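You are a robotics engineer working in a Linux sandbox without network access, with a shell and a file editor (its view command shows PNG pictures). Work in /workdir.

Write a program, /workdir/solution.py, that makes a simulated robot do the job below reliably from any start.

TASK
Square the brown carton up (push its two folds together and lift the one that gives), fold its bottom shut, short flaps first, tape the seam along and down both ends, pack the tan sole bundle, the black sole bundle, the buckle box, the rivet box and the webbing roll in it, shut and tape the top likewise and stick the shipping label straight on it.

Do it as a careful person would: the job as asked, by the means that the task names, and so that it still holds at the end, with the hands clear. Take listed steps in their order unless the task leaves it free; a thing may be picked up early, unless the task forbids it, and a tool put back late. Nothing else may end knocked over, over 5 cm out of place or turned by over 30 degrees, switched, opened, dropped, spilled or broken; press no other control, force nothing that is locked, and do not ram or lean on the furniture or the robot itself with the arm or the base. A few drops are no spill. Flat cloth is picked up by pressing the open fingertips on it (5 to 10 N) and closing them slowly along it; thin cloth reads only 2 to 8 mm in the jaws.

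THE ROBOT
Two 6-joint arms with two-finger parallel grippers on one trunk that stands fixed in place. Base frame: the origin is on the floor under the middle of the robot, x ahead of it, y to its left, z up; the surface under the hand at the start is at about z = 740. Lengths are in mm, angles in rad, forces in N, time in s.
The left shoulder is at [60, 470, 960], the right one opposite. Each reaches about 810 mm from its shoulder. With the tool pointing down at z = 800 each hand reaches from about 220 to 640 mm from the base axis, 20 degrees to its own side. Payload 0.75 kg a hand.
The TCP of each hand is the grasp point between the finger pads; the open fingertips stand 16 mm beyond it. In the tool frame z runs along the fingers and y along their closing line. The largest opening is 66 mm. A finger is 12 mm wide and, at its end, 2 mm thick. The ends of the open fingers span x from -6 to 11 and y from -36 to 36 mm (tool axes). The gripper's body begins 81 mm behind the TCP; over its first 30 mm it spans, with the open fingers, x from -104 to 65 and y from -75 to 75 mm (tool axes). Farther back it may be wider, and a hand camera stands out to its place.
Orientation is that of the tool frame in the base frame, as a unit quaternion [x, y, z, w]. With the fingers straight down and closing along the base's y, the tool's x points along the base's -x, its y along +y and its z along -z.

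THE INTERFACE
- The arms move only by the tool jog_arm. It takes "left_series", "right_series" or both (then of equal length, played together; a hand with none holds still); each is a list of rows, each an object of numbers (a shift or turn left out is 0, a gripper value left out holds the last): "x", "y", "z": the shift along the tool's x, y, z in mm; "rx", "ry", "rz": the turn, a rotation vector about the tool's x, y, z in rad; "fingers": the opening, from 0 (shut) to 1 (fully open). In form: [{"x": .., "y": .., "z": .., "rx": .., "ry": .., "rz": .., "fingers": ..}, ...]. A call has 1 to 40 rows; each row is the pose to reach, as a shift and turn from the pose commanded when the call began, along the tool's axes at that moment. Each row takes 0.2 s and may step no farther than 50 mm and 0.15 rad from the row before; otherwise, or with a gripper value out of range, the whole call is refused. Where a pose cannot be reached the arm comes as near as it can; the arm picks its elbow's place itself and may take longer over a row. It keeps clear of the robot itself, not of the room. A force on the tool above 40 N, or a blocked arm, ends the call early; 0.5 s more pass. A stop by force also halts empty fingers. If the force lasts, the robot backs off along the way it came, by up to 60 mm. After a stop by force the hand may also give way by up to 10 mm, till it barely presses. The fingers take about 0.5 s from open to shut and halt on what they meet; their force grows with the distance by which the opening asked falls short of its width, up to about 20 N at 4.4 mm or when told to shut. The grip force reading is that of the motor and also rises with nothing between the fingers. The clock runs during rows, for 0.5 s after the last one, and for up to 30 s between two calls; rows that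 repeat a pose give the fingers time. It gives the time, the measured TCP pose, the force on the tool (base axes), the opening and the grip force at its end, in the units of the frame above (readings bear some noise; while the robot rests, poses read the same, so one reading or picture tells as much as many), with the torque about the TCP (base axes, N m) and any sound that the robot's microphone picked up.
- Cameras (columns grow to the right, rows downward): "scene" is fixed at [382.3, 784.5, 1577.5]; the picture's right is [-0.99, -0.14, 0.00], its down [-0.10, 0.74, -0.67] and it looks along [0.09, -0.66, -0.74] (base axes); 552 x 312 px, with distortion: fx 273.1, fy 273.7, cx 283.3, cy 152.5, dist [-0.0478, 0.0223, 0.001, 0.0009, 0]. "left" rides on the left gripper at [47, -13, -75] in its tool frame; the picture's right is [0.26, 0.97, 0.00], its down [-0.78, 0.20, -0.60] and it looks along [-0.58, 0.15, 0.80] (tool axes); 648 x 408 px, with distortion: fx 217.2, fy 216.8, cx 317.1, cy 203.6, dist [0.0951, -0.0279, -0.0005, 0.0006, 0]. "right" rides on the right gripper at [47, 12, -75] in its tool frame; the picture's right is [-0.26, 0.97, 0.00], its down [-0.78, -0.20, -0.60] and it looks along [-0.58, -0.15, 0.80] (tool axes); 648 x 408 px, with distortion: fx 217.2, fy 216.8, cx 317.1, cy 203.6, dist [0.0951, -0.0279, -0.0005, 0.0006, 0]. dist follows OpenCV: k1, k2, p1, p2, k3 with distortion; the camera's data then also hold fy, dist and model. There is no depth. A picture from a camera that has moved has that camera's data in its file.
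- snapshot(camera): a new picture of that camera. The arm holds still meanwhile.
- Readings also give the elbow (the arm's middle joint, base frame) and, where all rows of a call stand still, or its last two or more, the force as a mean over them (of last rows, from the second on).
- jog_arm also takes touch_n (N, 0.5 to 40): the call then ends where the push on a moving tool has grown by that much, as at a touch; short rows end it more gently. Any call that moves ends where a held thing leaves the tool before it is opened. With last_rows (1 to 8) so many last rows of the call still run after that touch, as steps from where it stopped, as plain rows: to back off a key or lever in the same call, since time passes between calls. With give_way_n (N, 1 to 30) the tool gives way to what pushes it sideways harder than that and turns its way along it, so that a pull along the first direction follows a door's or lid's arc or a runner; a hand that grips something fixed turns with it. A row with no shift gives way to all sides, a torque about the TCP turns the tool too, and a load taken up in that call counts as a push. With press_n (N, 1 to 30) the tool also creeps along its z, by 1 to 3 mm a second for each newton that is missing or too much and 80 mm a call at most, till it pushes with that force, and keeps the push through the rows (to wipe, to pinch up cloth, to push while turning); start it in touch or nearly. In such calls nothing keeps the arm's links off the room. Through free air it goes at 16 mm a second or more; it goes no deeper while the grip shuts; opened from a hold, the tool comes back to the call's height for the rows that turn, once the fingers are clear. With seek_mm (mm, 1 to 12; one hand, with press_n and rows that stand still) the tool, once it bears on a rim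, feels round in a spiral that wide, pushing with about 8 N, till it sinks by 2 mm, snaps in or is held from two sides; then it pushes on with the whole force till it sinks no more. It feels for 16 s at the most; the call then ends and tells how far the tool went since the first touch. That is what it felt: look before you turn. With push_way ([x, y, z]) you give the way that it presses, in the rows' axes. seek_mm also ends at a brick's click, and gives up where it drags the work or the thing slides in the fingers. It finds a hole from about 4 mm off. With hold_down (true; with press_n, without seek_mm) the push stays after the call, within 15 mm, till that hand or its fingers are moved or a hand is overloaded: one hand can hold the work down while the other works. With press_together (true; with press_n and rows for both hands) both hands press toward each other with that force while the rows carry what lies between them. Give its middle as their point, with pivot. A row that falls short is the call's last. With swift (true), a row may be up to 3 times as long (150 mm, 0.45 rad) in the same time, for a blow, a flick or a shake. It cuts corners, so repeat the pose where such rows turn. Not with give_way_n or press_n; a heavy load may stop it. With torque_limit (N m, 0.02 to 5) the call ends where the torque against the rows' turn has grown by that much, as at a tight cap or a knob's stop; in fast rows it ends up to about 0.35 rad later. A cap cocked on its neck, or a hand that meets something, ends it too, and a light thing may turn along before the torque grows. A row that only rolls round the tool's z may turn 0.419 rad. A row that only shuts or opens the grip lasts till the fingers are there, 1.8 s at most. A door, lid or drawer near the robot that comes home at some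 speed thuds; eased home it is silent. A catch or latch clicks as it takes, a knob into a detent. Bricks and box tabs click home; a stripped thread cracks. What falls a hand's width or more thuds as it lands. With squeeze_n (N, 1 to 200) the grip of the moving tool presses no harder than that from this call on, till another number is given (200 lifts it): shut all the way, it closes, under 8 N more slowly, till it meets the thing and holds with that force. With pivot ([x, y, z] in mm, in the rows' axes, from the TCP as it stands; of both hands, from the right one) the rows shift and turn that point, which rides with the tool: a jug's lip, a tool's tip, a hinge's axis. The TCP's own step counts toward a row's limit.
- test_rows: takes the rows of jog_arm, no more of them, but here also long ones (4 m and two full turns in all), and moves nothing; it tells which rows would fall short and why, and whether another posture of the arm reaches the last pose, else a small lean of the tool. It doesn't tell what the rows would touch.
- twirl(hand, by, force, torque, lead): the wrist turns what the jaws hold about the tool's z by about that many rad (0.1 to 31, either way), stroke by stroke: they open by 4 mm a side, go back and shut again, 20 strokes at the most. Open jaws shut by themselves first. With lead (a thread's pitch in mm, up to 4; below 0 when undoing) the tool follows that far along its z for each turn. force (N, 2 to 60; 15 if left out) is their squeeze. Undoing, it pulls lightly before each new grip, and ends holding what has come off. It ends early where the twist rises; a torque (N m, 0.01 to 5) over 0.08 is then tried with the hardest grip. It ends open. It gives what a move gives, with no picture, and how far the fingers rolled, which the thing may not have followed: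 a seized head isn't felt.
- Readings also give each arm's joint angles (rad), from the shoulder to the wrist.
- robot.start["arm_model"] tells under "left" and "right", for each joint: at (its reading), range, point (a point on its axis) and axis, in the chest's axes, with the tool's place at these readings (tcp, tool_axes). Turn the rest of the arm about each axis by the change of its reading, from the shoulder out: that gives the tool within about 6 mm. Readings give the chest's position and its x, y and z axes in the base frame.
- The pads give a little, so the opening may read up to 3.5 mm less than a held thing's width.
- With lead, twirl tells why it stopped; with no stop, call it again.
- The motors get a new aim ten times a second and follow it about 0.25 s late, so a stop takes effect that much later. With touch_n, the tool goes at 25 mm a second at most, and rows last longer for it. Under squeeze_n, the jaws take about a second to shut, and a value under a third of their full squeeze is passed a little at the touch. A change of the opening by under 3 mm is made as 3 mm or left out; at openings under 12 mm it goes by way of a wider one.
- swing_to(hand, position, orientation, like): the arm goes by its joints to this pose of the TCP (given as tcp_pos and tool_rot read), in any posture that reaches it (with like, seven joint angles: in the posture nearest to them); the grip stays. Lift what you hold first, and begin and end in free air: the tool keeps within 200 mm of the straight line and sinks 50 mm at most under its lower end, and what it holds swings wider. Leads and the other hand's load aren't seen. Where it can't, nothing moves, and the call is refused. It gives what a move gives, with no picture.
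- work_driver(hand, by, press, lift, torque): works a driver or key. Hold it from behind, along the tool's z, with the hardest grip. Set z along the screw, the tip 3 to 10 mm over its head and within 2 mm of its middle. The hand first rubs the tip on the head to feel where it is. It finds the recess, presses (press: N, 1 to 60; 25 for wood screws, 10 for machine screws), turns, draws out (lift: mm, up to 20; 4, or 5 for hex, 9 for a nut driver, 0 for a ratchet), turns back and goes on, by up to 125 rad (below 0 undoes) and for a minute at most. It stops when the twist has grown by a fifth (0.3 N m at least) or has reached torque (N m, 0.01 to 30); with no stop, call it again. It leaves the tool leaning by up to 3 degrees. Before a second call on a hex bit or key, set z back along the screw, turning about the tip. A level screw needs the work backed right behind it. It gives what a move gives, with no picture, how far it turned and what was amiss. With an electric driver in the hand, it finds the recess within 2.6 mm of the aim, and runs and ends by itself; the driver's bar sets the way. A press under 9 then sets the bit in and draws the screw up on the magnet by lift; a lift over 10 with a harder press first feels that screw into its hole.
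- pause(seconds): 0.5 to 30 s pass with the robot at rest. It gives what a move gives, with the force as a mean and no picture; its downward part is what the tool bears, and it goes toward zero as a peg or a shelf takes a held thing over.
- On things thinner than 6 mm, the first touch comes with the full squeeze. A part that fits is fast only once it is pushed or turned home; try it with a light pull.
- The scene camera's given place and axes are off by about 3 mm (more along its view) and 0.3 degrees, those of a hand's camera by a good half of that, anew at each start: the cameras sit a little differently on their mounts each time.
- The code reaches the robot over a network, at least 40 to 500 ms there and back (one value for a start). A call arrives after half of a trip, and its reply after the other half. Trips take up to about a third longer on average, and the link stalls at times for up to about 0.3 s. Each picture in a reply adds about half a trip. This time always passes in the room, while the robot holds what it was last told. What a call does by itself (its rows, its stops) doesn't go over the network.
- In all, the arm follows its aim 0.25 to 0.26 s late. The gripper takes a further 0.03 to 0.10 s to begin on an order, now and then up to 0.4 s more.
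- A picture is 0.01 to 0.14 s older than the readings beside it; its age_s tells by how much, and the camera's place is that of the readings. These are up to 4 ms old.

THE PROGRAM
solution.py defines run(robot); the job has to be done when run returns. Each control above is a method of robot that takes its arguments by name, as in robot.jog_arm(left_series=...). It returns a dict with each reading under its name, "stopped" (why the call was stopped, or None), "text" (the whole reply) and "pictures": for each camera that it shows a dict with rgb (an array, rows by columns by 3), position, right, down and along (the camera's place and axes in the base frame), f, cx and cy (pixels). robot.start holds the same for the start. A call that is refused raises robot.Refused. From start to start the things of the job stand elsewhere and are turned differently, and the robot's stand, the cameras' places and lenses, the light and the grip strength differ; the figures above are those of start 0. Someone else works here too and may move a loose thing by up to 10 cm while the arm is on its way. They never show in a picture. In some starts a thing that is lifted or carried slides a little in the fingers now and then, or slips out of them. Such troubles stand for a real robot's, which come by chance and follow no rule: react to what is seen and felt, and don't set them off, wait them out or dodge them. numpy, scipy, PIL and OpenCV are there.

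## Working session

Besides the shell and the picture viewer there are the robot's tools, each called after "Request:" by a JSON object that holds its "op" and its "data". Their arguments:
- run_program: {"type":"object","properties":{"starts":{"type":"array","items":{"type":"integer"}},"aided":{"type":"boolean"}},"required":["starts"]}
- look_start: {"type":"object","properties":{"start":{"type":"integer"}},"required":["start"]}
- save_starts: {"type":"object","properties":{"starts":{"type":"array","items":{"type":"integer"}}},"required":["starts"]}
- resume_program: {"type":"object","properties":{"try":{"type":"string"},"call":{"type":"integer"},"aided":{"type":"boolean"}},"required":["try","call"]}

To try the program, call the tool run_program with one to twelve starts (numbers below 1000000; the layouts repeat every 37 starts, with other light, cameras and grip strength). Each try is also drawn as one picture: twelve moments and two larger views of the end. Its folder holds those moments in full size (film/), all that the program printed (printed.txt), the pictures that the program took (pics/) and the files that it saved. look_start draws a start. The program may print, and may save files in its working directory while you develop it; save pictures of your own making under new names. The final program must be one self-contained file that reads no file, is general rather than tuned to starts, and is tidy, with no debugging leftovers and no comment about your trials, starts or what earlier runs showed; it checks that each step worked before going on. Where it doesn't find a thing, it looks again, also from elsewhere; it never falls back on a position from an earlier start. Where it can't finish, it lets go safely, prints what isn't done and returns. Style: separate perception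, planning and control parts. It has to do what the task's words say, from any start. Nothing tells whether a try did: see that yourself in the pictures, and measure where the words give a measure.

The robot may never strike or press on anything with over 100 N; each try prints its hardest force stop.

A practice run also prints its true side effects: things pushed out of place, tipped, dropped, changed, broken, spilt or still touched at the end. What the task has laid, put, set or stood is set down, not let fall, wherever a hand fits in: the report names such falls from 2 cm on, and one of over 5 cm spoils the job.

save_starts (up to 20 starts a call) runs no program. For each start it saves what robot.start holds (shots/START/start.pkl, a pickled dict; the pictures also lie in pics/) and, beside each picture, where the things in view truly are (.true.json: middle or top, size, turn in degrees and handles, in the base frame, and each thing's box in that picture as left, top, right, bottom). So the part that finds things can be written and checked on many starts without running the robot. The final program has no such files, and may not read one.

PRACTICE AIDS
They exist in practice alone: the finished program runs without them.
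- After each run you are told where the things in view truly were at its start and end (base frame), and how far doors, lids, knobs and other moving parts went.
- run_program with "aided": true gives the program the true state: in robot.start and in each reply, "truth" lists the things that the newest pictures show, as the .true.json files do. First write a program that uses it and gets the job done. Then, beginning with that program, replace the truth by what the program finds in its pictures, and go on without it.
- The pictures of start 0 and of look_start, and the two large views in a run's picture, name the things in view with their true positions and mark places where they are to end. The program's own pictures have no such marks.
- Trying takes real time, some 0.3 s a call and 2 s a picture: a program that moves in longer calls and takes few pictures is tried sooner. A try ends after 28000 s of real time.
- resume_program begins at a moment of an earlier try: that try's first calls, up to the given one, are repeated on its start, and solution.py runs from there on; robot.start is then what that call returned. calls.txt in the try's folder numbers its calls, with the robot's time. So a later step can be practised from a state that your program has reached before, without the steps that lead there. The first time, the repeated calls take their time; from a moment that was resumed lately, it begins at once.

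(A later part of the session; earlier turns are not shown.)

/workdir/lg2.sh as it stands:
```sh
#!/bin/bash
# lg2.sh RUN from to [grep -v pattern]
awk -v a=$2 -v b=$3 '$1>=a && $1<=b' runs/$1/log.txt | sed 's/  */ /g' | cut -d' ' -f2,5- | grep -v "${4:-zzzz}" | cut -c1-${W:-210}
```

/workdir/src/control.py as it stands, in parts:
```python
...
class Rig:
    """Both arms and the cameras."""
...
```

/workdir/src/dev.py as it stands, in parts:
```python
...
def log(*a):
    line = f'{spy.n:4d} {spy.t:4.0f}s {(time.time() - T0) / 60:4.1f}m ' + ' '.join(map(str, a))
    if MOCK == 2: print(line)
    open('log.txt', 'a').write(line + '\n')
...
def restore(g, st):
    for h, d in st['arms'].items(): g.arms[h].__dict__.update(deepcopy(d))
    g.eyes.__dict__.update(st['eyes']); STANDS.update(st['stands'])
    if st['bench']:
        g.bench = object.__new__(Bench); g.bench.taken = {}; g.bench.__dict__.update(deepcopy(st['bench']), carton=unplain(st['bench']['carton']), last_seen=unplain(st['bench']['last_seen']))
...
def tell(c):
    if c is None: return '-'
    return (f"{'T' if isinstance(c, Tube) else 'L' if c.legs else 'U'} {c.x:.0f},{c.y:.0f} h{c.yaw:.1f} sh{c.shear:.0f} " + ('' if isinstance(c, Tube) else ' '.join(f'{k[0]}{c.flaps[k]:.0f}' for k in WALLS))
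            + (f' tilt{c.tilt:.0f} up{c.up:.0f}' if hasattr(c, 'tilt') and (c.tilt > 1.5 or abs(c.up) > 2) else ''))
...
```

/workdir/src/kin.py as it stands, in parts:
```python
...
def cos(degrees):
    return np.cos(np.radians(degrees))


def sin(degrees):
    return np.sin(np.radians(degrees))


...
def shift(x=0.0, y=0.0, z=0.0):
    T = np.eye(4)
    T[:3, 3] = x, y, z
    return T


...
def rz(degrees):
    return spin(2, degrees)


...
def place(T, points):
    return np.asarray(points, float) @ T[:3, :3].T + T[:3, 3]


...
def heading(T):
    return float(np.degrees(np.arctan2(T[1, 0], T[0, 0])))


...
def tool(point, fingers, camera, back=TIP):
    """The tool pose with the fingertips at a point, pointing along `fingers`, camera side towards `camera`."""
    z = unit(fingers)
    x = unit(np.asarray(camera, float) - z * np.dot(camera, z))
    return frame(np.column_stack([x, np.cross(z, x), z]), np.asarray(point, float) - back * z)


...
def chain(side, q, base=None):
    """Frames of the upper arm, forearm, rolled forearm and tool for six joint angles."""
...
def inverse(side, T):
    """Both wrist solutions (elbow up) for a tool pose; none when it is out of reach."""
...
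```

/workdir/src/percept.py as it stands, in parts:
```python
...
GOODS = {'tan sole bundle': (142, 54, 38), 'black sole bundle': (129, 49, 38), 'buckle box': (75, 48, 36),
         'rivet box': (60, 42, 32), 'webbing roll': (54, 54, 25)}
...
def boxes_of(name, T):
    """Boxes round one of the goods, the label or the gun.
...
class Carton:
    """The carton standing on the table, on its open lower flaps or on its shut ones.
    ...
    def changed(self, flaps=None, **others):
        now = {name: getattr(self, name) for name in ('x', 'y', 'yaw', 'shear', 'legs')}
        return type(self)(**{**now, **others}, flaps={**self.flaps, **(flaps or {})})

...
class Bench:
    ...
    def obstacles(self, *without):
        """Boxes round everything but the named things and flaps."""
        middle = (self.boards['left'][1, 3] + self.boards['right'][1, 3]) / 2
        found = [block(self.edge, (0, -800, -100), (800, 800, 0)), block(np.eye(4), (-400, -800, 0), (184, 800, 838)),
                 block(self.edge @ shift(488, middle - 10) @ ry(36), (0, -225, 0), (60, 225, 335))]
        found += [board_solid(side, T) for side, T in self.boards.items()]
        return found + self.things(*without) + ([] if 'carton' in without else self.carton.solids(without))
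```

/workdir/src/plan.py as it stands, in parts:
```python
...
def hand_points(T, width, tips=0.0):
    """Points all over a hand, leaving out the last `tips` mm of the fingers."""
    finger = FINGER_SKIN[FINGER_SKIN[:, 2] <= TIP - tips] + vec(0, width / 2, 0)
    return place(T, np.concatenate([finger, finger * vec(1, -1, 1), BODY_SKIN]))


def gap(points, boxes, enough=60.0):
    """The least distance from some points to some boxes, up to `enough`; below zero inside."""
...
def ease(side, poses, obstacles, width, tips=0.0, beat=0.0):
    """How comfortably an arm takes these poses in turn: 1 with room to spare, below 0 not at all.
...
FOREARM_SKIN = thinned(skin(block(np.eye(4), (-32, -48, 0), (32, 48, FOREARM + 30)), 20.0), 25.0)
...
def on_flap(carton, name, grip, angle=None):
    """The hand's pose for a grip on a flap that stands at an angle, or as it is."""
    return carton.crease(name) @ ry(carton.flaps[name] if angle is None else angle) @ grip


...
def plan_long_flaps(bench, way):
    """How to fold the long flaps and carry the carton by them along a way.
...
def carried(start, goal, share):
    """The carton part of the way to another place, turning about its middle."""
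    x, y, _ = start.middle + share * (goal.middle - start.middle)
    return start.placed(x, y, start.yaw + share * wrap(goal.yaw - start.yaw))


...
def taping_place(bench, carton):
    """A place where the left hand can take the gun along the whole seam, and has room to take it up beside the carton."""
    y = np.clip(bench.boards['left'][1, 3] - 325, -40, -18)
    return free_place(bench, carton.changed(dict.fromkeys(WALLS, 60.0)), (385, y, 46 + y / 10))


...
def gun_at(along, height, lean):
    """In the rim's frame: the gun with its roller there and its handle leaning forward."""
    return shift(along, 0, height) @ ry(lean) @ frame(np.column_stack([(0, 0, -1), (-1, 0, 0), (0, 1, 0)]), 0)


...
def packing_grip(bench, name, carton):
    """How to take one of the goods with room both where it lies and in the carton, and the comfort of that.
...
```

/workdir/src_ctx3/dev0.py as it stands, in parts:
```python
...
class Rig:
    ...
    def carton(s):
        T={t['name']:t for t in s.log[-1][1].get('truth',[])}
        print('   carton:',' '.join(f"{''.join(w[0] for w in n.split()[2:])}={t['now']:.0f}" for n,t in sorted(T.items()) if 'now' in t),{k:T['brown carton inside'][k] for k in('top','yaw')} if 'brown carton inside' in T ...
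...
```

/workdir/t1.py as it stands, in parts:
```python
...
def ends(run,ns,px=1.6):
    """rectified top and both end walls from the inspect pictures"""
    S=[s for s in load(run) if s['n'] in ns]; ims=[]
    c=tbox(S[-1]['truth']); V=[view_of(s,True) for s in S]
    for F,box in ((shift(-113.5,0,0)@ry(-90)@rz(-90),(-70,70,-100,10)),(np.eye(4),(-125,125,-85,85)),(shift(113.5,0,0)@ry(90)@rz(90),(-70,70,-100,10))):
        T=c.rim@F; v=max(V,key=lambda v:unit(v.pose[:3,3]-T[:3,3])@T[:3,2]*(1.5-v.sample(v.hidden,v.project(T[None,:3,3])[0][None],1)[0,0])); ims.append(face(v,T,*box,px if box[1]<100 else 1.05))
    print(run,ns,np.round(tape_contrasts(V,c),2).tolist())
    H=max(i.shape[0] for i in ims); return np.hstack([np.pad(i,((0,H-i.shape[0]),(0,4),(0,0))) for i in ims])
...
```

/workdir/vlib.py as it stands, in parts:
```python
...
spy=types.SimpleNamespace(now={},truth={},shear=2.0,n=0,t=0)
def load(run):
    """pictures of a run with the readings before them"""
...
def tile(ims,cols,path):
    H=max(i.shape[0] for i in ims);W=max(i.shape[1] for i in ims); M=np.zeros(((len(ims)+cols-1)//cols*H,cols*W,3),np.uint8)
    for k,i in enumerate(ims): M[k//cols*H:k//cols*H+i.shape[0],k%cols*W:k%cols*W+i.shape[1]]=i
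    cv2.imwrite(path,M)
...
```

```bash
cd /workdir && W=200 ./lg2.sh 083_start120 285 340 'share\|roller\|grip'; echo; W=200 ./lg2.sh 083_start130 545 590 'share\|roller\|grip'; echo;  W=200 ./lg2.sh 083_start117 625 800 'share\|grip\|refine\|INHAND\|done'
```

```text
285 INHAND gun [-9. -1. 0.] tilt 11 w 21.7
290 done L 363,11 h48.8 sh90 f90 l90 b90 r90
296 SEEN L 366,9 h49.3 sh90 f86 l90 b87 r90 (0.89) TRUE L 363,11 h48.8 sh90 f90 l90 b90 r90
296 tape 0.9 0.9 0.6 0.6 0.7 0.7 0.7 0.7 0.7 0.7 0.7 0.7 0.7 0.4 0.3
296 tape 0.9 0.9 0.6 0.6 0.7 0.7 0.7 0.7 0.7 0.7 0.7 0.7 0.7 0.4 0.3
296 == 4 turning the carton over
296 > flip
296 flip to U 380,0 h90.0 sh90 f0 l0 b0 r0 {'left': ('left', 1, -1, (15, -40), 0), 'right': ('right', 1, -1, (25, -35), -8)} 0.60
312 done U 378,-5 h93.4 sh90 f1 l-0 b0 r-0
317 SEEN U 380,-6 h93.2 sh91 f1 l-1 b0 r1 (0.85) TRUE U 378,-5 h93.4 sh90 f1 l-0 b0 r-0
317 == 5 opening the top wide
317 > bend (-80,)
329 held U 380,-8 h92.0 sh90 f-76 l-0 b-72 r-0 l tip[531 -8 866] lag[-7 -7 2] F[-7 1 6] w36 r tip[227 -12 863] lag[ 5 -3 0] F[2 1 4] w36
330 done U 379,-6 h92.6 sh90 f-42 l-0 b-39 r-0
337 SEEN U 382,-7 h93.1 sh91 f-41 l-0 b-39 r-5 (0.84) TRUE U 379,-6 h92.6 sh90 f-42 l-0 b-39 r-0
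337 == 6 packing the tan sole bundle
338 > pick_up right tan sole bundle
338 TROUBLE the hand has no room to take the tan sole bundle ['pack', 'pick_up', 'home_in']
338 > recover

545 SEEN U 386,-45 h94.6 sh91 f-5 l73 b-6 r73 (0.87) TRUE U 384,-48 h94.2 sh91 f-4 l78 b-5 r78
545 > fold_long_flaps U 385,-40 h42.0 sh91 f60 l60 b60 r60
545 longs left [(55, 70.0), (40, 63.0)] (24.0, 0, -1)
572 TROUBLE the right arm cannot reach [280. -55. 896.] ['fold_shut', 'take_to_taping', 'fold_long_flaps', 'roll', 'go', 'move', 'play', 'postures']
572 > recover
577 done U 385,-17 h54.3 sh91 f5 l84 b21 r81
584 SEEN U 386,-12 h57.0 sh91 f6 l85 b15 r85 (0.86) TRUE U 384,-15 h56.2 sh91 f5 l82 b16 r78
584 > fold_long_flaps U 385,-40 h42.0 sh91 f60 l60 b60 r60
584 longs right [(50, 70.0), (40, 63.0)] (-12.0, 7, -1)

635 held U 386,-13 h49.3 sh90 f90 l90 b90 r90 l tip[391 25 844] lag[1 4 0] F[-6 8 9] w0 r tip[383 -57 844] lag[ 4 -3 0] F[ 3 -1 11] w0
643 SEEN U 384,-16 h49.8 sh90 f49 l85 b51 r85 (0.85) TRUE U 385,-13 h49.3 sh90 f50 l87 b50 r87
643 > pick_up left gun
648 turn 20
656 gun [6. 0. 1.] TRUE 1 0
668 roller [-126. -0. -43.] lean 0 lag[-1. -0. 0.] F[-5. -7. -4.] w21.7 TRUE [-127. -3. -37.] lean -1 U 386,-14 h49.2 sh90 f90 l90 b90 r90
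669 !! heard: rip
669 roller [-116. -2. -42.] lean -1 lag[10. -2. 1.] F[-8. -2. -7.] w21.9 TRUE [-125. -5. -38.] lean 2 U 386,-14 h49.2 sh90 f90 l90 b90 r90
670 !! heard: rip
670 roller [-114. -6. -16.] lean -1 lag[11. -6. 4.] F[-6. 0. -8.] w22.0 TRUE [-125. -7. -13.] lean 2 U 386,-14 h49.3 sh90 f90 l90 b90 r90
671 roller [-97. -14. 12.] lean -2 lag[ 28. -14. 10.] F[-1. -1. -6.] w21.8 TRUE [-104. -15. 15.] lean -0 U 386,-14 h49.3 sh90 f90 l90 b90 r90
672 roller [-104. -3. 18.] lean 3 lag[ 8. -3. 0.] F[-5. -6. -4.] w21.7 TRUE [-107. -4. 23.] lean 3 U 386,-14 h49.3 sh90 f90 l90 b90 r90
673 roller [-98. 1. 20.] lean 5 lag[-2. 1. 1.] F[-5. -6. -3.] w21.7 TRUE [-104. 0. 25.] lean 6 U 386,-14 h49.3 sh90 f90 l90 b90 r90
674 roller [-98. 5. 10.] lean 5 lag[-2. 5. -4.] F[-0. -1. 2.] w21.7 TRUE [-102. 1. 15.] lean 6 U 386,-14 h49.3 sh90 f90 l90 b90 r90
675 !! heard: rip
675 roller [-77. 7. 10.] lean 6 lag[-7. 7. -5.] F[-4. -4. 0.] w21.7 TRUE [-82. 3. 15.] lean 6 U 386,-14 h49.3 sh90 f90 l90 b90 r90
682 !! heard: rip, rip, rip, rip
682 roller [95. 5. 9.] lean 34 lag[ 5. 5. -5.] F[-1. 4. -2.] w21.7 TRUE [94. 4. 14.] lean 34 U 386,-14 h49.3 sh90 f90 l90 b90 r90
683 !! heard: rip
683 roller [116. 5. 6.] lean 58 lag[ 8. 5. -9.] F[-0. 4. -0.] w21.7 TRUE [117. 4. 10.] lean 58 U 385,-14 h49.3 sh90 f90 l90 b90 r90
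684 roller [122. 2. 8.] lean 73 lag[ 2. 2. -3.] F[-3. 4. -3.] w21.7 TRUE [124. 2. 10.] lean 72 U 385,-14 h49.3 sh90 f90 l90 b90 r90
685 roller [135. -5. 1.] lean 77 lag[ 2. -5. 13.] F[-2. 3. -2.] w21.7 TRUE [137. -1. 4.] lean 77 U 385,-14 h49.3 sh90 f90 l90 b90 r90
686 roller [144. -4. 1.] lean 77 lag[ 0. -4. 13.] F[-3. 4. -2.] w21.7 TRUE [146. -1. 4.] lean 77 U 385,-14 h49.3 sh90 f90 l90 b90 r90
687 roller [153. -5. 2.] lean 77 lag[-1. -5. 14.] F[-2. 3. -2.] w21.7 TRUE [155. -1. 4.] lean 77 U 385,-14 h49.2 sh90 f90 l90 b90 r90
688 roller [145. -3. -3.] lean 78 lag[-1. -3. 9.] F[ 3. -4. -7.] w21.7 TRUE [147. -0. -2.] lean 77 U 385,-14 h49.2 sh90 f90 l90 b90 r90
689 !! heard: rip
689 roller [124. 0. -4.] lean 77 lag[-21. 0. 8.] F[ 6. -4. -4.] w21.7 TRUE [127. -3. -4.] lean 77 U 385,-14 h49.4 sh90 f90 l90 b90 r90
690 roller [124. 1. -27.] lean 77 lag[-21. 1. 9.] F[ 2. 4. -2.] w21.7 TRUE [127. -3. -26.] lean 77 U 385,-14 h49.4 sh90 f90 l90 b90 r90
691 roller [123. -1. -26.] lean 51 lag[-22. -1. 10.] F[ 4. -6. -6.] w21.7 TRUE [126. -1. -24.] lean 51 U 385,-14 h49.4 sh90 f90 l90 b90 r90
692 roller [123. -1. -27.] lean 43 lag[-14. -1. 10.] F[ 5. -5. -6.] w21.7 TRUE [127. 0. -25.] lean 42 U 385,-14 h49.4 sh90 f90 l90 b90 r90
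693 !! heard: snap
693 roller [121. -2. -28.] lean 38 lag[-13. -2. 9.] F[ 6. -5. -6.] w21.7 TRUE [127. -1. -27.] lean 36 U 385,-14 h49.4 sh90 f90 l90 b90 r90
694 roller [155. -0. -28.] lean 37 lag[-3. -0. 9.] F[-3. 5. -4.] w21.7 TRUE [159. 2. -24.] lean 36 U 385,-14 h49.4 sh90 f90 l90 b90 r90
696 > put_back left
711 SEEN U 383,-17 h49.4 sh90 f90 l90 b91 r90 (0.88) TRUE U 385,-15 h49.1 sh90 f90 l90 b90 r90
711 tape 0.6 0.7 0.6 0.6 0.7 0.7 0.7 0.7 0.7 0.7 0.7 0.7 0.7 0.3 -0.0
711 tape 0.6 0.7 0.6 0.6 0.7 0.7 0.7 0.7 0.7 0.7 0.7 0.7 0.7 0.3 -0.0
711 > pick_up left gun
716 turn 20
725 gun [1. 0. 3.] TRUE -3 1
740 roller [-123. 2. -45.] lean -0 lag[ 2. 2. -2.] F[-6. -7. -4.] w21.7 TRUE [-124. -0. -41.] lean -1 U 385,-15 h49.1 sh90 f90 l90 b90 r90
741 !! heard: rip
741 roller [-115. 0. -43.] lean -0 lag[11. 0. 0.] F[-11. -5. -4.] w22.2 TRUE [-124. -2. -40.] lean 2 U 385,-15 h49.1 sh90 f90 l90 b90 r90
742 !! heard: rip
742 roller [-111. -4. -18.] lean -1 lag[15. -4. 2.] F[-6. -0. -8.] w22.4 TRUE [-126. -4. -18.] lean 3 U 385,-15 h49.1 sh90 f90 l90 b90 r90
743 !! heard: rip
743 roller [-104. -8. 9.] lean -1 lag[22. -8. 7.] F[-2. 0. -5.] w22.4 TRUE [-115. -8. 10.] lean 2 U 385,-15 h49.1 sh90 f90 l90 b90 r90
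744 roller [-101. -2. 15.] lean 3 lag[11. -2. -3.] F[-5. -7. -3.] w21.7 TRUE [-106. -4. 17.] lean 4 U 385,-15 h49.1 sh90 f90 l90 b90 r90
745 roller [-95. 1. 17.] lean 4 lag[ 1. 1. -2.] F[-5. -7. -4.] w21.7 TRUE [-100. 0. 20.] lean 6 U 385,-15 h49.1 sh90 f90 l90 b90 r90
746 !! heard: rip
746 roller [-97. 3. 13.] lean 5 lag[-1. 3. -2.] F[-2. -1. 5.] w21.7 TRUE [-99. 1. 14.] lean 5 U 385,-15 h49.1 sh90 f90 l90 b90 r90
747 !! heard: rip
747 roller [-76. 5. 12.] lean 6 lag[-6. 5. -3.] F[-4. -4. 2.] w21.7 TRUE [-79. 3. 15.] lean 6 U 385,-15 h49.1 sh90 f90 l90 b90 r90
754 !! heard: rip, rip, rip, rip
754 roller [93. 3. 12.] lean 34 lag[ 3. 3. -3.] F[-1. 4. -1.] w21.7 TRUE [93. 3. 14.] lean 34 U 385,-15 h49.1 sh90 f90 l90 b90 r90
755 !! heard: rip
755 roller [113. 3. 10.] lean 59 lag[ 5. 3. -5.] F[-1. 5. -2.] w21.7 TRUE [113. 3. 12.] lean 59 U 385,-15 h49.1 sh90 f90 l90 b90 r90
756 roller [122. -0. 9.] lean 73 lag[ 2. -0. -2.] F[-3. 5. -2.] w21.7 TRUE [121. 2. 10.] lean 72 U 385,-15 h49.1 sh90 f90 l90 b90 r90
757 roller [136. -7. 3.] lean 77 lag[ 2. -7. 15.] F[-2. 2. -2.] w21.7 TRUE [137. -2. 4.] lean 77 U 385,-15 h49.1 sh90 f90 l90 b90 r90
758 roller [147. -7. 2.] lean 77 lag[ 3. -7. 14.] F[-2. 3. -2.] w21.7 TRUE [146. -2. 3.] lean 77 U 385,-15 h49.1 sh90 f90 l90 b90 r90
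759 roller [155. -6. 4.] lean 77 lag[ 1. -6. 16.] F[-2. 3. -2.] w21.7 TRUE [156. -2. 5.] lean 77 U 385,-15 h49.1 sh90 f90 l90 b90 r90
760 roller [147. -6. -1.] lean 78 lag[ 1. -6. 11.] F[ 5. -4. -7.] w21.7 TRUE [147. -2. -1.] lean 77 U 385,-15 h49.1 sh90 f90 l90 b90 r90
761 !! heard: rip
761 roller [126. -0. -6.] lean 77 lag[-19. -0. 6.] F[ 6. -3. -6.] w21.7 TRUE [127. -2. -5.] lean 77 U 385,-15 h49.1 sh90 f90 l90 b90 r90
762 roller [125. 1. -27.] lean 77 lag[-20. 1. 9.] F[ 1. 4. -1.] w21.7 TRUE [127. -2. -28.] lean 76 U 385,-15 h49.1 sh90 f90 l90 b90 r90
763 roller [126. -3. -24.] lean 52 lag[-19. -3. 12.] F[ 3. -5. -6.] w21.7 TRUE [127. -2. -24.] lean 51 U 385,-15 h49.1 sh90 f90 l90 b90 r90
764 roller [124. -2. -29.] lean 43 lag[-12. -2. 8.] F[ 6. -6. -6.] w21.7 TRUE [127. -0. -29.] lean 42 U 385,-15 h49.1 sh90 f90 l90 b90 r90
765 !! heard: snap
765 roller [125. -3. -28.] lean 39 lag[-10. -3. 9.] F[ 6. -3. -5.] w21.7 TRUE [128. 0. -27.] lean 37 U 385,-15 h49.1 sh90 f90 l90 b90 r90
766 roller [160. -3. -27.] lean 37 lag[ 2. -3. 10.] F[-2. 5. -4.] w21.7 TRUE [163. -0. -26.] lean 36 U 385,-15 h49.1 sh90 f90 l90 b90 r90
768 > put_back left
784 SEEN U 383,-18 h49.3 sh90 f90 l90 b90 r90 (0.86) TRUE U 385,-15 h49.1 sh90 f90 l90 b90 r90
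784 tape 0.6 0.7 0.6 0.6 0.7 0.7 0.7 0.7 0.7 0.7 0.7 0.7 0.7 0.3 0.0
784 tape 0.6 0.7 0.6 0.6 0.7 0.7 0.7 0.7 0.7 0.7 0.7 0.7 0.7 0.3 0.0
784 == 13 sticking the label on
784 > peel_label
796 > lay_label
```

```bash
cd /workdir && cat t1.py; for r in 083_start133 083_start139 083_start118 083_start125 083_start130 083_start117 082_start79 082_start104 082_start57; do echo $r; grep -E 'roller \[ ?1[2-6].*lean (77|78|76|3[0-9]) ' runs/$r/log.txt | sed 's/  */ /g' | sed -E 's/^ ?([0-9]+) .*roller \[ ?([^]]*)\] lean ([0-9]+) lag\[ ?([^]]*)\].*TRUE \[ ?([^]]*)\].*/\1 z\2 lag \4 T \5/' | awk '{printf "%s:%s%s/%s ", $1,$4,$8,$NF}'; echo; grep ' tape ' runs/$r/log.txt | uniq -f3 | cut -c18-; done
```

```text
from vlib import *
def ends(run,ns,px=1.6):
    """rectified top and both end walls from the inspect pictures"""
    S=[s for s in load(run) if s['n'] in ns]; ims=[]
    c=tbox(S[-1]['truth']); V=[view_of(s,True) for s in S]
    for F,box in ((shift(-113.5,0,0)@ry(-90)@rz(-90),(-70,70,-100,10)),(np.eye(4),(-125,125,-85,85)),(shift(113.5,0,0)@ry(90)@rz(90),(-70,70,-100,10))):
        T=c.rim@F; v=max(V,key=lambda v:unit(v.pose[:3,3]-T[:3,3])@T[:3,2]*(1.5-v.sample(v.hidden,v.project(T[None,:3,3])[0][None],1)[0,0])); ims.append(face(v,T,*box,px if box[1]<100 else 1.05))
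    print(run,ns,np.round(tape_contrasts(V,c),2).tolist())
    H=max(i.shape[0] for i in ims); return np.hstack([np.pad(i,((0,H-i.shape[0]),(0,4),(0,0))) for i in ims])
if __name__=='__main__':
    tile([ends('073_start1',range(275,278)),ends('073_start1',range(639,642)),ends('073_start7',range(319,322)),ends('073_start7',range(702,705))],1,'v/a.png')
083_start133
271:-6.6./-8. 272:-13.-1./-13. 273:-14.-2./-18. 274:-34.2./-41. 277:-33.4./-37. 659:-6.6./-7. 660:-10.2./-9. 661:-12.-0./-16. 662:-32.4./-39. 664:-33.4./-37. 665:-30.7./-33. 
   tape 0.9 0.9 0.5 0.6 0.6 0.7 0.7 0.7 0.7 0.7 0.7 0.7 0.7 0.4 0.3
   tape 0.8 0.9 0.5 0.5 0.6 0.7 0.7 0.7 0.7 0.7 0.7 0.7 0.7 0.4 0.3
083_start139
273:-7.5./-6. 274:-11.1./-10. 275:-13.-1./-15. 276:-35.1./-36. 279:-32.5./-35. 655:-7.5./-6. 656:-12.0./-11. 657:-15.-3./-22. 658:-35.1./-42. 660:-36.1./-42. 661:-33.4./-40. 
   tape 0.9 0.9 0.7 0.7 0.7 0.7 0.7 0.7 0.7 0.7 0.7 0.7 0.7 0.3 0.3
   tape 0.8 0.8 0.5 0.6 0.7 0.7 0.7 0.7 0.7 0.7 0.7 0.7 0.7 0.4 0.3
083_start118
277:-7.5./-8. 278:-11.1./-12. 279:-13.-1./-20. 283:-30.7./-36. 656:-4.8./-5. 657:-9.3./-9. 658:-13.-1./-20. 659:-35.1./-42. 661:-33.4./-37. 662:-31.6./-34. 
   tape 0.9 0.9 0.6 0.6 0.7 0.7 0.7 0.7 0.7 0.7 0.7 0.7 0.7 0.4 0.3
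   tape 0.8 0.9 0.6 0.6 0.7 0.7 0.7 0.7 0.7 0.7 0.7 0.7 0.7 0.4 0.3
083_start125
305:-8.4./-7. 306:-12.-0./-9. 307:-14.-2./-17. 308:-35.1./-39. 311:-32.5./-33. 690:-8.4./-4. 691:-11.1./-10. 692:-14.-2./-17. 693:-36.-0./-39. 696:-31.6./-33. 
   tape 0.9 0.9 0.8 0.8 0.8 0.8 0.8 0.8 0.8 0.7 0.7 0.7 0.7 0.3 0.3
   tape 0.8 0.8 0.8 0.8 0.8 0.8 0.8 0.8 0.8 0.8 0.8 0.8 0.8 0.3 0.3
083_start130
265:-6.6./-6. 266:-12.-0./-12. 267:-15.-3./-20. 268:-34.2./-38. 271:-30.7./-33. 696:-6.6./-5. 697:-11.1./-11. 698:-14.-2./-17. 699:-33.3./-38. 701:-34.3./-38. 702:-30.7./-34. 
   MOVED red tape gun [5. 3. 0.] [416.0, 209.0, 778.0] 1.0 0
   tape 0.9 0.9 0.7 0.7 0.7 0.7 0.7 0.7 0.7 0.7 0.7 0.7 0.7 0.4 0.3
   tape 0.6 0.7 0.6 0.6 0.7 0.7 0.7 0.7 0.7 0.7 0.7 0.7 0.7 0.3 0.3
083_start117
308:-7.5./-8. 309:-11.1./-13. 310:-12.-0./-23. 311:-34.2./-43. 313:-33.4./-45. 314:-30.7./-41. 685:1.13./4. 686:1.13./4. 687:2.14./4. 688:-3.9./-2. 689:-4.8./-4. 690:-27.9./-26. 693:-28.9./-27. 694:-28.9./-24. 757:3.15./4. 758:2.14./3. 759:4.16./5. 760:-1.11./-1. 761:-6.6./-5. 762:-27.9./-28. 765:-28.9./-27. 766:-27.10./-26. 
   tape 0.9 0.9 0.6 0.7 0.7 0.7 0.7 0.7 0.7 0.7 0.7 0.7 0.7 0.3 0.3
   tape 0.6 0.7 0.6 0.6 0.7 0.7 0.7 0.7 0.7 0.7 0.7 0.7 0.7 0.3 -0.0
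   tape 0.6 0.7 0.6 0.6 0.7 0.7 0.7 0.7 0.7 0.7 0.7 0.7 0.7 0.3 0.0
082_start79
272:-4.8./-5. 273:-10.2./-9. 274:-13.-1./-26. 275:-33.3./-51. 278:-29.8./-40. 688:-1.11./-2. 689:-7.5./-6. 690:-9.3./-22. 691:-29.7./-44. 694:-27.10./-33. 
   tape 0.9 0.9 0.8 0.8 0.8 0.8 0.8 0.8 0.8 0.8 0.8 0.8 0.8 0.3 0.2
   tape 0.8 0.8 0.8 0.8 0.8 0.8 0.8 0.8 0.8 0.8 0.8 0.8 0.8 0.3 0.3
082_start104
271:-3.9./-3. 272:-11.1./-13. 273:-15.-3./-30. 274:-33.3./-51. 650:-7.5./-8. 651:-10.2./-11. 652:-15.-3./-27. 656:-33.4./-40. 
   tape 0.9 0.9 0.8 0.8 0.8 0.8 0.8 0.8 0.8 0.8 0.8 0.8 0.8 0.2 0.2
   tape 0.8 0.8 0.8 0.8 0.8 0.8 0.8 0.8 0.8 0.8 0.8 0.8 0.8 0.2 0.2
082_start57
281:-8.4./-8. 282:-12.-0./-13. 283:-16.-4./-23. 287:-32.5./-38. 748:-3.9./-5. 749:-9.3./-11. 750:-13.-1./-21. 754:-29.8./-33. 
   tape 0.9 0.9 0.6 0.7 0.7 0.7 0.8 0.7 0.7 0.7 0.7 0.7 0.7 0.3 0.3
   tape 0.6 0.7 0.6 0.6 0.7 0.7 0.7 0.7 0.7 0.7 0.7 0.7 0.7 0.3 0.2
```

```bash
cd /workdir && python3 - <<'E'
from t1 import *
tile([ends('083_start117',range(709,712),2.2),ends('083_start117',range(782,785),2.2),ends('083_start130',range(712,722),2.2)],1,'v/a.png')
E
```

```text
083_start117 range(709, 712) [0.62, 0.67, 0.59, 0.65, 0.7, 0.72, 0.73, 0.73, 0.7, 0.71, 0.7, 0.7, 0.72, 0.3, 0.0]
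083_start117 range(782, 785) [0.6, 0.68, 0.59, 0.65, 0.69, 0.72, 0.73, 0.72, 0.71, 0.71, 0.7, 0.71, 0.71, 0.31, 0.0]
083_start130 range(712, 722) [0.63, 0.68, 0.62, 0.64, 0.66, 0.69, 0.72, 0.72, 0.73, 0.72, 0.72, 0.73, 0.74, 0.35, 0.28]
```

View /workdir/v/a.png

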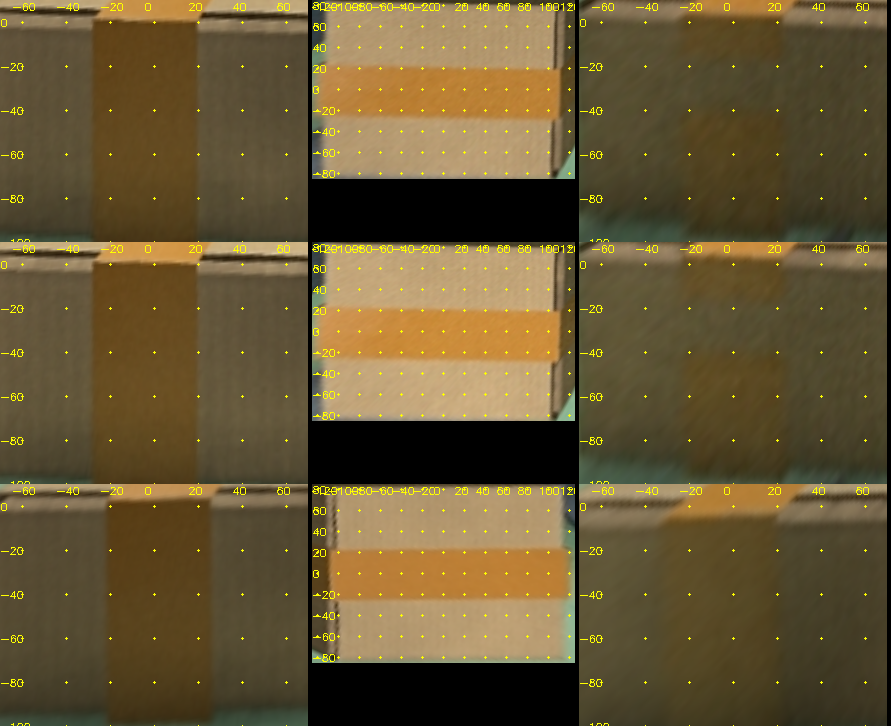

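```bash
cd /workdir && cat > t25.py <<'E'
from vlib import *
def at(run,mark):
    m=pickle.load(open(f'runs/{run}/mark_{mark}.pkl','rb')); lg=pickle.load(open(f'runs/{run}/log.pkl','rb'))
    r=[e['reply'] for e in lg if e['n']<=m['n'] and 'left_joint angles' in e['reply']][-1]
    g=Rig(types.SimpleNamespace(start=r)); restore(g,m['state']); spy.truth=m['truth']; return g
if __name__=='__main__':
    g=at('083_start130',545); b=g.bench; c=b.carton; goal=taping_place(b,c); way=[carried(c,goal,s) for s in (1/3,2/3,1)]
    first,grips,angles,w=plan_long_flaps(b,way); print(first,angles,g.arms['right'].offset.round(3))
    G=grips['right'][0]
    for st,a in [(c,-5),(c,15)]+[(s,15) for s in way]+[(goal,a) for a in (27,40,50,63,36)]:
        T=on_flap(st,'front',G,a); print(a,T[:3,3].round(),[np.degrees(q).round() for q in inverse('right',T)[:2]], round(ease('right',[T],[],2),2))
E
python3 t25.py; grep -n "def inverse" -A45 src/kin.py; W=200 ./lg2.sh 083_start130 546 577
```

```text
left {'left': 48, 'right': 15} [-0. -0. -0.  0. -0. -0.]
-5 [ 307. -139.  901.] [array([  39.,    7.,  124.,   59.,   35., -103.]), array([  39.,    7.,  124., -121.,  -35.,   77.])] 1.0
15 [ 327. -138.  899.] [array([ 33.,  17., 110.,  53.,  56., -88.]), array([  33.,   17.,  110., -127.,  -56.,   92.])] 1.0
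15 [ 301. -114.  899.] [array([ 41.,  11., 121.,  62.,  38., -77.]), array([  41.,   11.,  121., -118.,  -38.,  103.])] 1.0
15 [283. -83. 899.] [array([ 53.,   8., 124.,  64.,  18., -58.]), array([  53.,    8.,  124., -116.,  -18.,  122.])] 0.95
15 [275. -49. 899.] [array([ 64.,  11., 120., -24.,   8.,  50.]), array([  64.,   11.,  120.,  156.,   -8., -130.])] 0.23
27 [283. -58. 895.] [array([ 57.,  11., 124.,  96.,  10., -67.]), array([ 57.,  11., 124., -84., -10., 113.])] 0.38
40 [290. -66. 887.] [array([ 50.,  14., 127., 114.,  26., -82.]), array([ 50.,  14., 127., -66., -26.,  98.])] 1.0
50 [295. -71. 880.] [array([ 46.,  18., 128., 118.,  38., -83.]), array([ 46.,  18., 128., -62., -38.,  97.])] 1.0
63 [300. -77. 869.] [array([ 41.,  25., 128., 120.,  54., -83.]), array([ 41.,  25., 128., -60., -54.,  97.])] 1.0
36 [288. -63. 890.] [array([ 52.,  13., 126., 111.,  21., -80.]), array([ 52.,  13., 126., -69., -21., 100.])] 1.0
145:def inverse(side, T):
146-    """Both wrist solutions (elbow up) for a tool pose; none when it is out of reach."""
147-    s, T = -SIDE[side], inv(STANDS[side]) @ T
148-    w = T[:3, 3] - T[:3, 2] * HAND
149-    reach = np.linalg.norm(w)
150-    if not 120 < reach < REACH:
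151-        return []
152-    c = (reach ** 2 - UPPER_ARM ** 2 - FOREARM ** 2) / (2 * UPPER_ARM * FOREARM)
153-    bend = np.arccos(c)
154-    upper = np.arctan2(np.hypot(w[0], w[1]), w[2]) - np.arctan2(FOREARM * np.sin(bend), UPPER_ARM + FOREARM * c)
155-    waist = np.arctan2(w[1], w[0])
156-    M = (rz(np.degrees(waist)) @ ry(np.degrees(upper + bend))).T @ frame(T[:3, :3], 0)
157-    pitch = np.arccos(np.clip(M[2, 2], -1, 1))
158-    return [vec(s * waist, upper - ELBOW_OFFSET, bend + ELBOW_OFFSET, s * np.arctan2(k * M[1, 2], k * M[0, 2]),
159-                k * pitch, s * np.arctan2(k * M[2, 1], -k * M[2, 0])) for k in (1, -1)]
160-
161-
162-def nearest_posture(side, T, q):
163-    """The joint angles for a pose that follow on from q without a jump, or None."""
164-    found = [q + wrap(a - q, 2 * np.pi) for a in inverse(side, T)]
165-    return min(found, key=lambda a: np.abs(a - q).sum()) if found else None
166-
167-
168-def joint_margin(q):
169-    return float(min((q - JOINT_RANGE[:, 0]).min(), (JOINT_RANGE[:, 1] - q).min()))
170-
171-
172-def posture(side, T):
173-    """The joint angles for a pose with the wrist bent the usual way."""
174-    found = inverse(side, T)
175-    if not found or joint_margin(found[0]) < 0.03:
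176-        raise Trouble(f'the {side} arm cannot reach {np.round(T[:3, 3])}')
177-    return found[0]
178-
179-
180-def joint_axes(side, q):
181-    """Axis and a point of each joint, the link frames, for six joint angles."""
182-    upper, fore, wrist, hand = links = chain(side, q)
183-    s = -SIDE[side]
184-    axes = np.array([vec(0, 0, s), upper[:3, 1], upper[:3, 1], s * fore[:3, 2], wrist[:3, 1], s * hand[:3, 2]])
185-    return axes, np.array([T[:3, 3] for T in (upper, upper, fore, wrist, wrist, wrist)]), links
186-
187-
188-def gravity_levers(side, q):
189-    """For each joint, the gravity torque of a unit lever along the upper arm, forearm, tool z and tool x."""
190-    axes, _, (upper, fore, _, hand) = joint_axes(side, q)
551 share left 0.98 
551 share scene 0.91 U 384,-48 h94.2 sh91 f-4 l78 b-5 r78
554 grip l tip[466 37 892] lag[ 0 -2 3] F[-3 3 1] w2
565 share right 0.91 
565 share scene 0.89 U 383,-47 h93.9 sh91 f-4 l87 b48 r86
568 grip r tip[ 307 -129 887] lag[ 0 0 -1] F[-3 -3 0] w2
572 TROUBLE the right arm cannot reach [280. -55. 896.] ['fold_shut', 'take_to_taping', 'fold_long_flaps', 'roll', 'go', 'move', 'play', 'postures']
572 > recover
574 grip r tip[281 -38 887] lag[1 2 0] F[0 1 2] w18
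576 grip l tip[475 -26 876] lag[ 1 -2 2] F[-1 -1 2] w19
577 done U 385,-17 h54.3 sh91 f5 l84 b21 r81
```

```bash
cd /workdir && cat > t26.py <<'E'
from t25 import *
g=at('083_start120',338); b=g.bench
print({n:(T[:2,3].round(),round(heading(T))) for n,T in b.places.items() if 'sole' in n}, b.edge[0,3])
for yaw in (90,94):
  for x in (335,355,380,405):
    print(yaw,x,*[f"{y}:"+'/'.join(f"{packing_grip(b,n,Carton(x,y,yaw,legs=False,flaps={'front':-41,'back':-41}))[1]:.2f}" for n in list(GOODS)[:2]) for y in (-10,-5,0,10,20,30,45,60)])
E
time python3 t26.py
```

```text
{'tan sole bundle': (array([ 441., -179.]), -5), 'black sole bundle': (array([ 429., -268.]), -5)} 252.30146346398504
90 335 -10:0.48/1.00 -5:0.69/0.94 0:0.80/0.94 10:1.00/0.63 20:1.00/0.49 30:1.00/0.36 45:0.99/0.14 60:0.59/0.00
90 355 -10:0.00/0.94 -5:0.20/0.81 0:0.61/0.60 10:1.00/0.49 20:1.00/0.36 30:1.00/0.25 45:0.78/0.00 60:0.43/0.00
90 380 -10:0.00/0.49 -5:0.20/0.49 0:0.61/0.49 10:1.00/0.31 20:0.98/0.25 30:0.78/0.00 45:0.43/0.00 60:0.01/0.00
90 405 -10:0.00/0.41 -5:0.20/0.28 0:0.53/0.25 10:0.88/0.05 20:0.52/0.00 30:0.43/0.00 45:0.03/0.00 60:0.00/0.00
94 335 -10:0.26/1.00 -5:0.67/0.94 0:0.89/0.94 10:1.00/0.74 20:1.00/0.49 30:1.00/0.47 45:1.00/0.25 60:0.62/0.00
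94 355 -10:0.14/0.94 -5:0.56/0.92 0:0.80/0.71 10:1.00/0.49 20:1.00/0.49 30:1.00/0.25 45:0.80/0.00 60:0.43/0.00
94 380 -10:0.00/0.52 -5:0.41/0.49 0:0.80/0.49 10:1.00/0.36 20:1.00/0.25 30:0.80/0.00 45:0.43/0.00 60:0.10/0.00
94 405 -10:0.00/0.49 -5:0.27/0.37 0:0.48/0.25 10:0.90/0.19 20:0.53/0.00 30:0.43/0.00 45:0.10/0.00 60:0.00/0.00
real	0m19.243s
user	0m19.308s
sys	0m0.048s
```

```bash
cd /workdir && grep -l "leant" runs/08*/log.txt runs/07[5-9]*/log.txt | while read f; do echo $f $(grep leant $f | cut -c18-90 | sort | uniq -c | head -3); done; cat > t27.py <<'E'
from t25 import *
g=at('083_start129',265); b=g.bench
for c in (b.carton,b.carton.changed(yaw=44),b.carton.changed(x=385,y=-18,yaw=44),b.carton.changed(x=385,y=-18,yaw=50),b.carton.changed(x=385,y=-18,yaw=55),b.carton.changed(x=385,y=-40,yaw=48),b.carton.changed(x=385,y=0,yaw=52)):
    rim=c.rim; passing=[box for st in ((-150,-43,0),(-126,-43,0),(-120,12,2),(-70,14,5)) for box in boxes_of('gun',rim@gun_at(*st))]
    print(tell(c))
    for tilt in (42,52,32):
      out=[]
      for turn in (42,52,62):
        for along in (70,50):
            T=rim@shift(along,0,5)@rz(turn)@tool((0,0,0),(sin(tilt),0,-cos(tilt)),(1,0,0)); q=inverse('right',T)
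            e=ease('right',[shift(z=70)@T,T],b.obstacles('carton'),66)
            lo=[ease('right',[shift(*rim[:3,:3]@w)@T],[],66) for w in ((10,-120,25),(-15,-120,20),(-40,-115,15))]
            out.append(f"{turn}/{along}: e{e:.1f} fore{gap(place(chain('right',q[0])[1],FOREARM_SKIN),passing) if q else -99:.0f} hand{gap(hand_points(T,66),passing):.0f} lo"+'/'.join(f'{max(v,-1):.1f}' for v in lo))
      print(' ',tilt,' | '.join(out))
E
python3 t27.py
```

```text
runs/083_start129/log.txt 1 !! the right forearm leant on something, up to 5 N 1 !! the right forearm leant on something, up to 5 N / heard: rip
runs/077_start18/log.txt 1 !! the right forearm leant on something, up to 6 N 1 !! the right forearm leant on something, up to 7 N / heard: rip
L 422,-12 h51.8 sh90 f50 l85 b50 r85
  42 42/70: e0.3 fore-9 hand5 lo-1.0/0.1/1.0 | 42/50: e1.0 fore-7 hand-8 lo-1.0/1.0/1.0 | 52/70: e-inf fore-3 hand6 lo-1.0/-1.0/0.2 | 52/50: e0.2 fore2 hand-8 lo-1.0/-1.0/1.0 | 62/70: e-inf fore-99 hand18 lo-1.0/-1.0/-1.0 | 62/50: e-inf fore-99 hand4 lo-1.0/-1.0/-1.0
  52 42/70: e1.0 fore2 hand-5 lo-1.0/0.9/1.0 | 42/50: e1.0 fore3 hand-19 lo0.6/1.0/1.0 | 52/70: e0.2 fore10 hand3 lo-1.0/-1.0/0.8 | 52/50: e1.0 fore16 hand-7 lo-1.0/0.4/1.0 | 62/70: e-inf fore-99 hand18 lo-1.0/-1.0/-1.0 | 62/50: e-inf fore16 hand2 lo-1.0/-1.0/0.2
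  32 42/70: e-inf fore-22 hand18 lo-1.0/-1.0/0.4 | 42/50: e-inf fore-15 hand3 lo-1.0/0.0/1.0 | 52/70: e-inf fore-99 hand18 lo-1.0/-1.0/-1.0 | 52/50: e-inf fore-12 hand6 lo-1.0/-1.0/0.4 | 62/70: e-inf fore-99 hand21 lo-1.0/-1.0/-1.0 | 62/50: e-inf fore-99 hand7 lo-1.0/-1.0/-1.0
L 422,-12 h44.0 sh90 f50 l85 b50 r85
  42 42/70: e0.9 fore14 hand5 lo0.3/1.0/1.0 | 42/50: e1.0 fore14 hand-8 lo1.0/1.0/1.0 | 52/70: e0.0 fore25 hand6 lo-1.0/0.4/1.0 | 52/50: e0.9 fore26 hand-8 lo0.2/1.0/1.0 | 62/70: e-inf fore-99 hand18 lo-1.0/-1.0/0.6 | 62/50: e-inf fore33 hand4 lo-1.0/0.2/1.0
  52 42/70: e1.0 fore25 hand-5 lo1.0/1.0/1.0 | 42/50: e1.0 fore26 hand-19 lo1.0/1.0/1.0 | 52/70: e1.0 fore38 hand3 lo-1.0/1.0/1.0 | 52/50: e1.0 fore39 hand-7 lo0.9/1.0/1.0 | 62/70: e-inf fore45 hand18 lo-1.0/-1.0/1.0 | 62/50: e0.8 fore47 hand2 lo-1.0/0.7/1.0
  32 42/70: e-inf fore-0 hand18 lo-1.0/0.4/1.0 | 42/50: e0.4 fore-0 hand3 lo0.1/1.0/1.0 | 52/70: e-inf fore-99 hand18 lo-1.0/-1.0/0.9 | 52/50: e-inf fore9 hand6 lo-1.0/0.5/1.0 | 62/70: e-inf fore-99 hand21 lo-1.0/-1.0/-1.0 | 62/50: e-inf fore-99 hand7 lo-1.0/-1.0/0.9
L 385,-18 h44.0 sh90 f50 l85 b50 r85
  42 42/70: e1.0 fore20 hand5 lo1.0/1.0/1.0 | 42/50: e1.0 fore20 hand-8 lo1.0/1.0/1.0 | 52/70: e1.0 fore32 hand6 lo0.9/1.0/1.0 | 52/50: e1.0 fore32 hand-8 lo1.0/1.0/1.0 | 62/70: e0.5 fore40 hand18 lo-1.0/1.0/1.0 | 62/50: e1.0 fore41 hand4 lo0.7/1.0/1.0
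  52 42/70: e1.0 fore32 hand-5 lo1.0/1.0/1.0 | 42/50: e1.0 fore33 hand-19 lo1.0/1.0/1.0 | 52/70: e1.0 fore46 hand3 lo1.0/1.0/1.0 | 52/50: e1.0 fore46 hand-7 lo1.0/1.0/1.0 | 62/70: e1.0 fore54 hand18 lo0.4/1.0/1.0 | 62/50: e1.0 fore57 hand2 lo1.0/1.0/1.0
  32 42/70: e0.9 fore4 hand18 lo0.8/1.0/1.0 | 42/50: e1.0 fore4 hand3 lo1.0/1.0/1.0 | 52/70: e0.3 fore15 hand18 lo0.0/1.0/1.0 | 52/50: e1.0 fore15 hand6 lo0.9/1.0/1.0 | 62/70: e-inf fore23 hand21 lo-1.0/0.4/1.0 | 62/50: e0.4 fore23 hand7 lo0.1/1.0/1.0
L 385,-18 h50.0 sh90 f50 l85 b50 r85
  42 42/70: e1.0 fore2 hand5 lo0.9/1.0/1.0 | 42/50: e1.0 fore5 hand-8 lo1.0/1.0/1.0 | 52/70: e0.9 fore15 hand6 lo-1.0/1.0/1.0 | 52/50: e1.0 fore14 hand-8 lo0.7/1.0/1.0 | 62/70: e-inf fore17 hand18 lo-1.0/-1.0/1.0 | 62/50: e0.8 fore22 hand4 lo-1.0/0.7/1.0
  52 42/70: e1.0 fore14 hand-5 lo1.0/1.0/1.0 | 42/50: e1.0 fore16 hand-19 lo1.0/1.0/1.0 | 52/70: e1.0 fore27 hand3 lo0.5/1.0/1.0 | 52/50: e1.0 fore28 hand-7 lo1.0/1.0/1.0 | 62/70: e0.7 fore31 hand18 lo-1.0/0.2/1.0 | 62/50: e1.0 fore34 hand2 lo-1.0/1.0/1.0
  32 42/70: e0.5 fore-9 hand18 lo-1.0/1.0/1.0 | 42/50: e1.0 fore-5 hand3 lo0.8/1.0/1.0 | 52/70: e-inf fore-1 hand18 lo-1.0/0.2/1.0 | 52/50: e0.7 fore2 hand6 lo-1.0/1.0/1.0 | 62/70: e-inf fore1 hand21 lo-1.0/-1.0/0.6 | 62/50: e-inf fore6 hand7 lo-1.0/0.2/1.0
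L 385,-18 h55.0 sh90 f50 l85 b50 r85
  42 42/70: e1.0 fore-8 hand5 lo0.0/1.0/1.0 | 42/50: e1.0 fore-5 hand-8 lo0.9/1.0/1.0 | 52/70: e0.5 fore1 hand6 lo-1.0/0.0/1.0 | 52/50: e1.0 fore-0 hand-8 lo-1.0/0.9/1.0 | 62/70: e-inf fore-0 hand18 lo-1.0/-1.0/0.1 | 62/50: e0.3 fore3 hand4 lo-1.0/-1.0/0.9
  52 42/70: e1.0 fore-1 hand-5 lo0.8/1.0/1.0 | 42/50: e1.0 fore2 hand-19 lo1.0/1.0/1.0 | 52/70: e1.0 fore8 hand3 lo-1.0/0.6/1.0 | 52/50: e1.0 fore14 hand-7 lo0.3/1.0/1.0 | 62/70: e0.0 fore13 hand18 lo-1.0/-1.0/0.4 | 62/50: e1.0 fore17 hand2 lo-1.0/0.0/1.0
  32 42/70: e0.2 fore-13 hand18 lo-1.0/0.3/1.0 | 42/50: e1.0 fore-8 hand3 lo-1.0/1.0/1.0 | 52/70: e-inf fore-12 hand18 lo-1.0/-1.0/0.6 | 52/50: e0.4 fore-9 hand6 lo-1.0/0.2/1.0 | 62/70: e-inf fore-99 hand21 lo-1.0/-1.0/-1.0 | 62/50: e-inf fore-7 hand7 lo-1.0/-1.0/0.6
L 385,-40 h48.0 sh90 f50 l85 b50 r85
  42 42/70: e1.0 fore6 hand5 lo1.0/1.0/1.0 | 42/50: e1.0 fore8 hand-8 lo1.0/1.0/1.0 | 52/70: e1.0 fore15 hand6 lo0.7/1.0/1.0 | 52/50: e1.0 fore17 hand-8 lo1.0/1.0/1.0 | 62/70: e0.7 fore20 hand18 lo-1.0/0.7/1.0 | 62/50: e1.0 fore25 hand4 lo0.4/1.0/1.0
  52 42/70: e1.0 fore14 hand-5 lo1.0/1.0/1.0 | 42/50: e1.0 fore16 hand-19 lo1.0/1.0/1.0 | 52/70: e1.0 fore29 hand3 lo1.0/1.0/1.0 | 52/50: e1.0 fore28 hand-7 lo1.0/1.0/1.0 | 62/70: e1.0 fore32 hand18 lo-1.0/1.0/1.0 | 62/50: e1.0 fore38 hand2 lo0.9/1.0/1.0
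  32 42/70: e1.0 fore-4 hand18 lo0.7/1.0/1.0 | 42/50: e1.0 fore1 hand3 lo1.0/1.0/1.0 | 52/70: e0.7 fore1 hand18 lo-1.0/1.0/1.0 | 52/50: e1.0 fore2 hand6 lo0.8/1.0/1.0 | 62/70: e-inf fore8 hand21 lo-1.0/0.2/1.0 | 62/50: e0.8 fore8 hand7 lo-1.0/1.0/1.0
L 385,0 h52.0 sh90 f50 l85 b50 r85
  42 42/70: e1.0 fore-0 hand5 lo0.1/1.0/1.0 | 42/50: e1.0 fore2 hand-8 lo1.0/1.0/1.0 | 52/70: e0.2 fore8 hand6 lo-1.0/0.2/1.0 | 52/50: e1.0 fore12 hand-8 lo-1.0/1.0/1.0 | 62/70: e-inf fore15 hand18 lo-1.0/-1.0/0.2 | 62/50: e0.0 fore17 hand4 lo-1.0/-1.0/1.0
  52 42/70: e1.0 fore12 hand-5 lo1.0/1.0/1.0 | 42/50: e1.0 fore14 hand-19 lo1.0/1.0/1.0 | 52/70: e1.0 fore24 hand3 lo-1.0/0.8/1.0 | 52/50: e1.0 fore26 hand-7 lo0.5/1.0/1.0 | 62/70: e-inf fore28 hand18 lo-1.0/-1.0/0.6 | 62/50: e0.8 fore30 hand2 lo-1.0/0.3/1.0
  32 42/70: e-inf fore-11 hand18 lo-1.0/0.3/1.0 | 42/50: e0.7 fore-9 hand3 lo-1.0/1.0/1.0 | 52/70: e-inf fore-7 hand18 lo-1.0/-1.0/0.7 | 52/50: e-inf fore-4 hand6 lo-1.0/0.3/1.0 | 62/70: e-inf fore-99 hand21 lo-1.0/-1.0/-1.0 | 62/50: e-inf fore0 hand7 lo-1.0/-1.0/0.7
```

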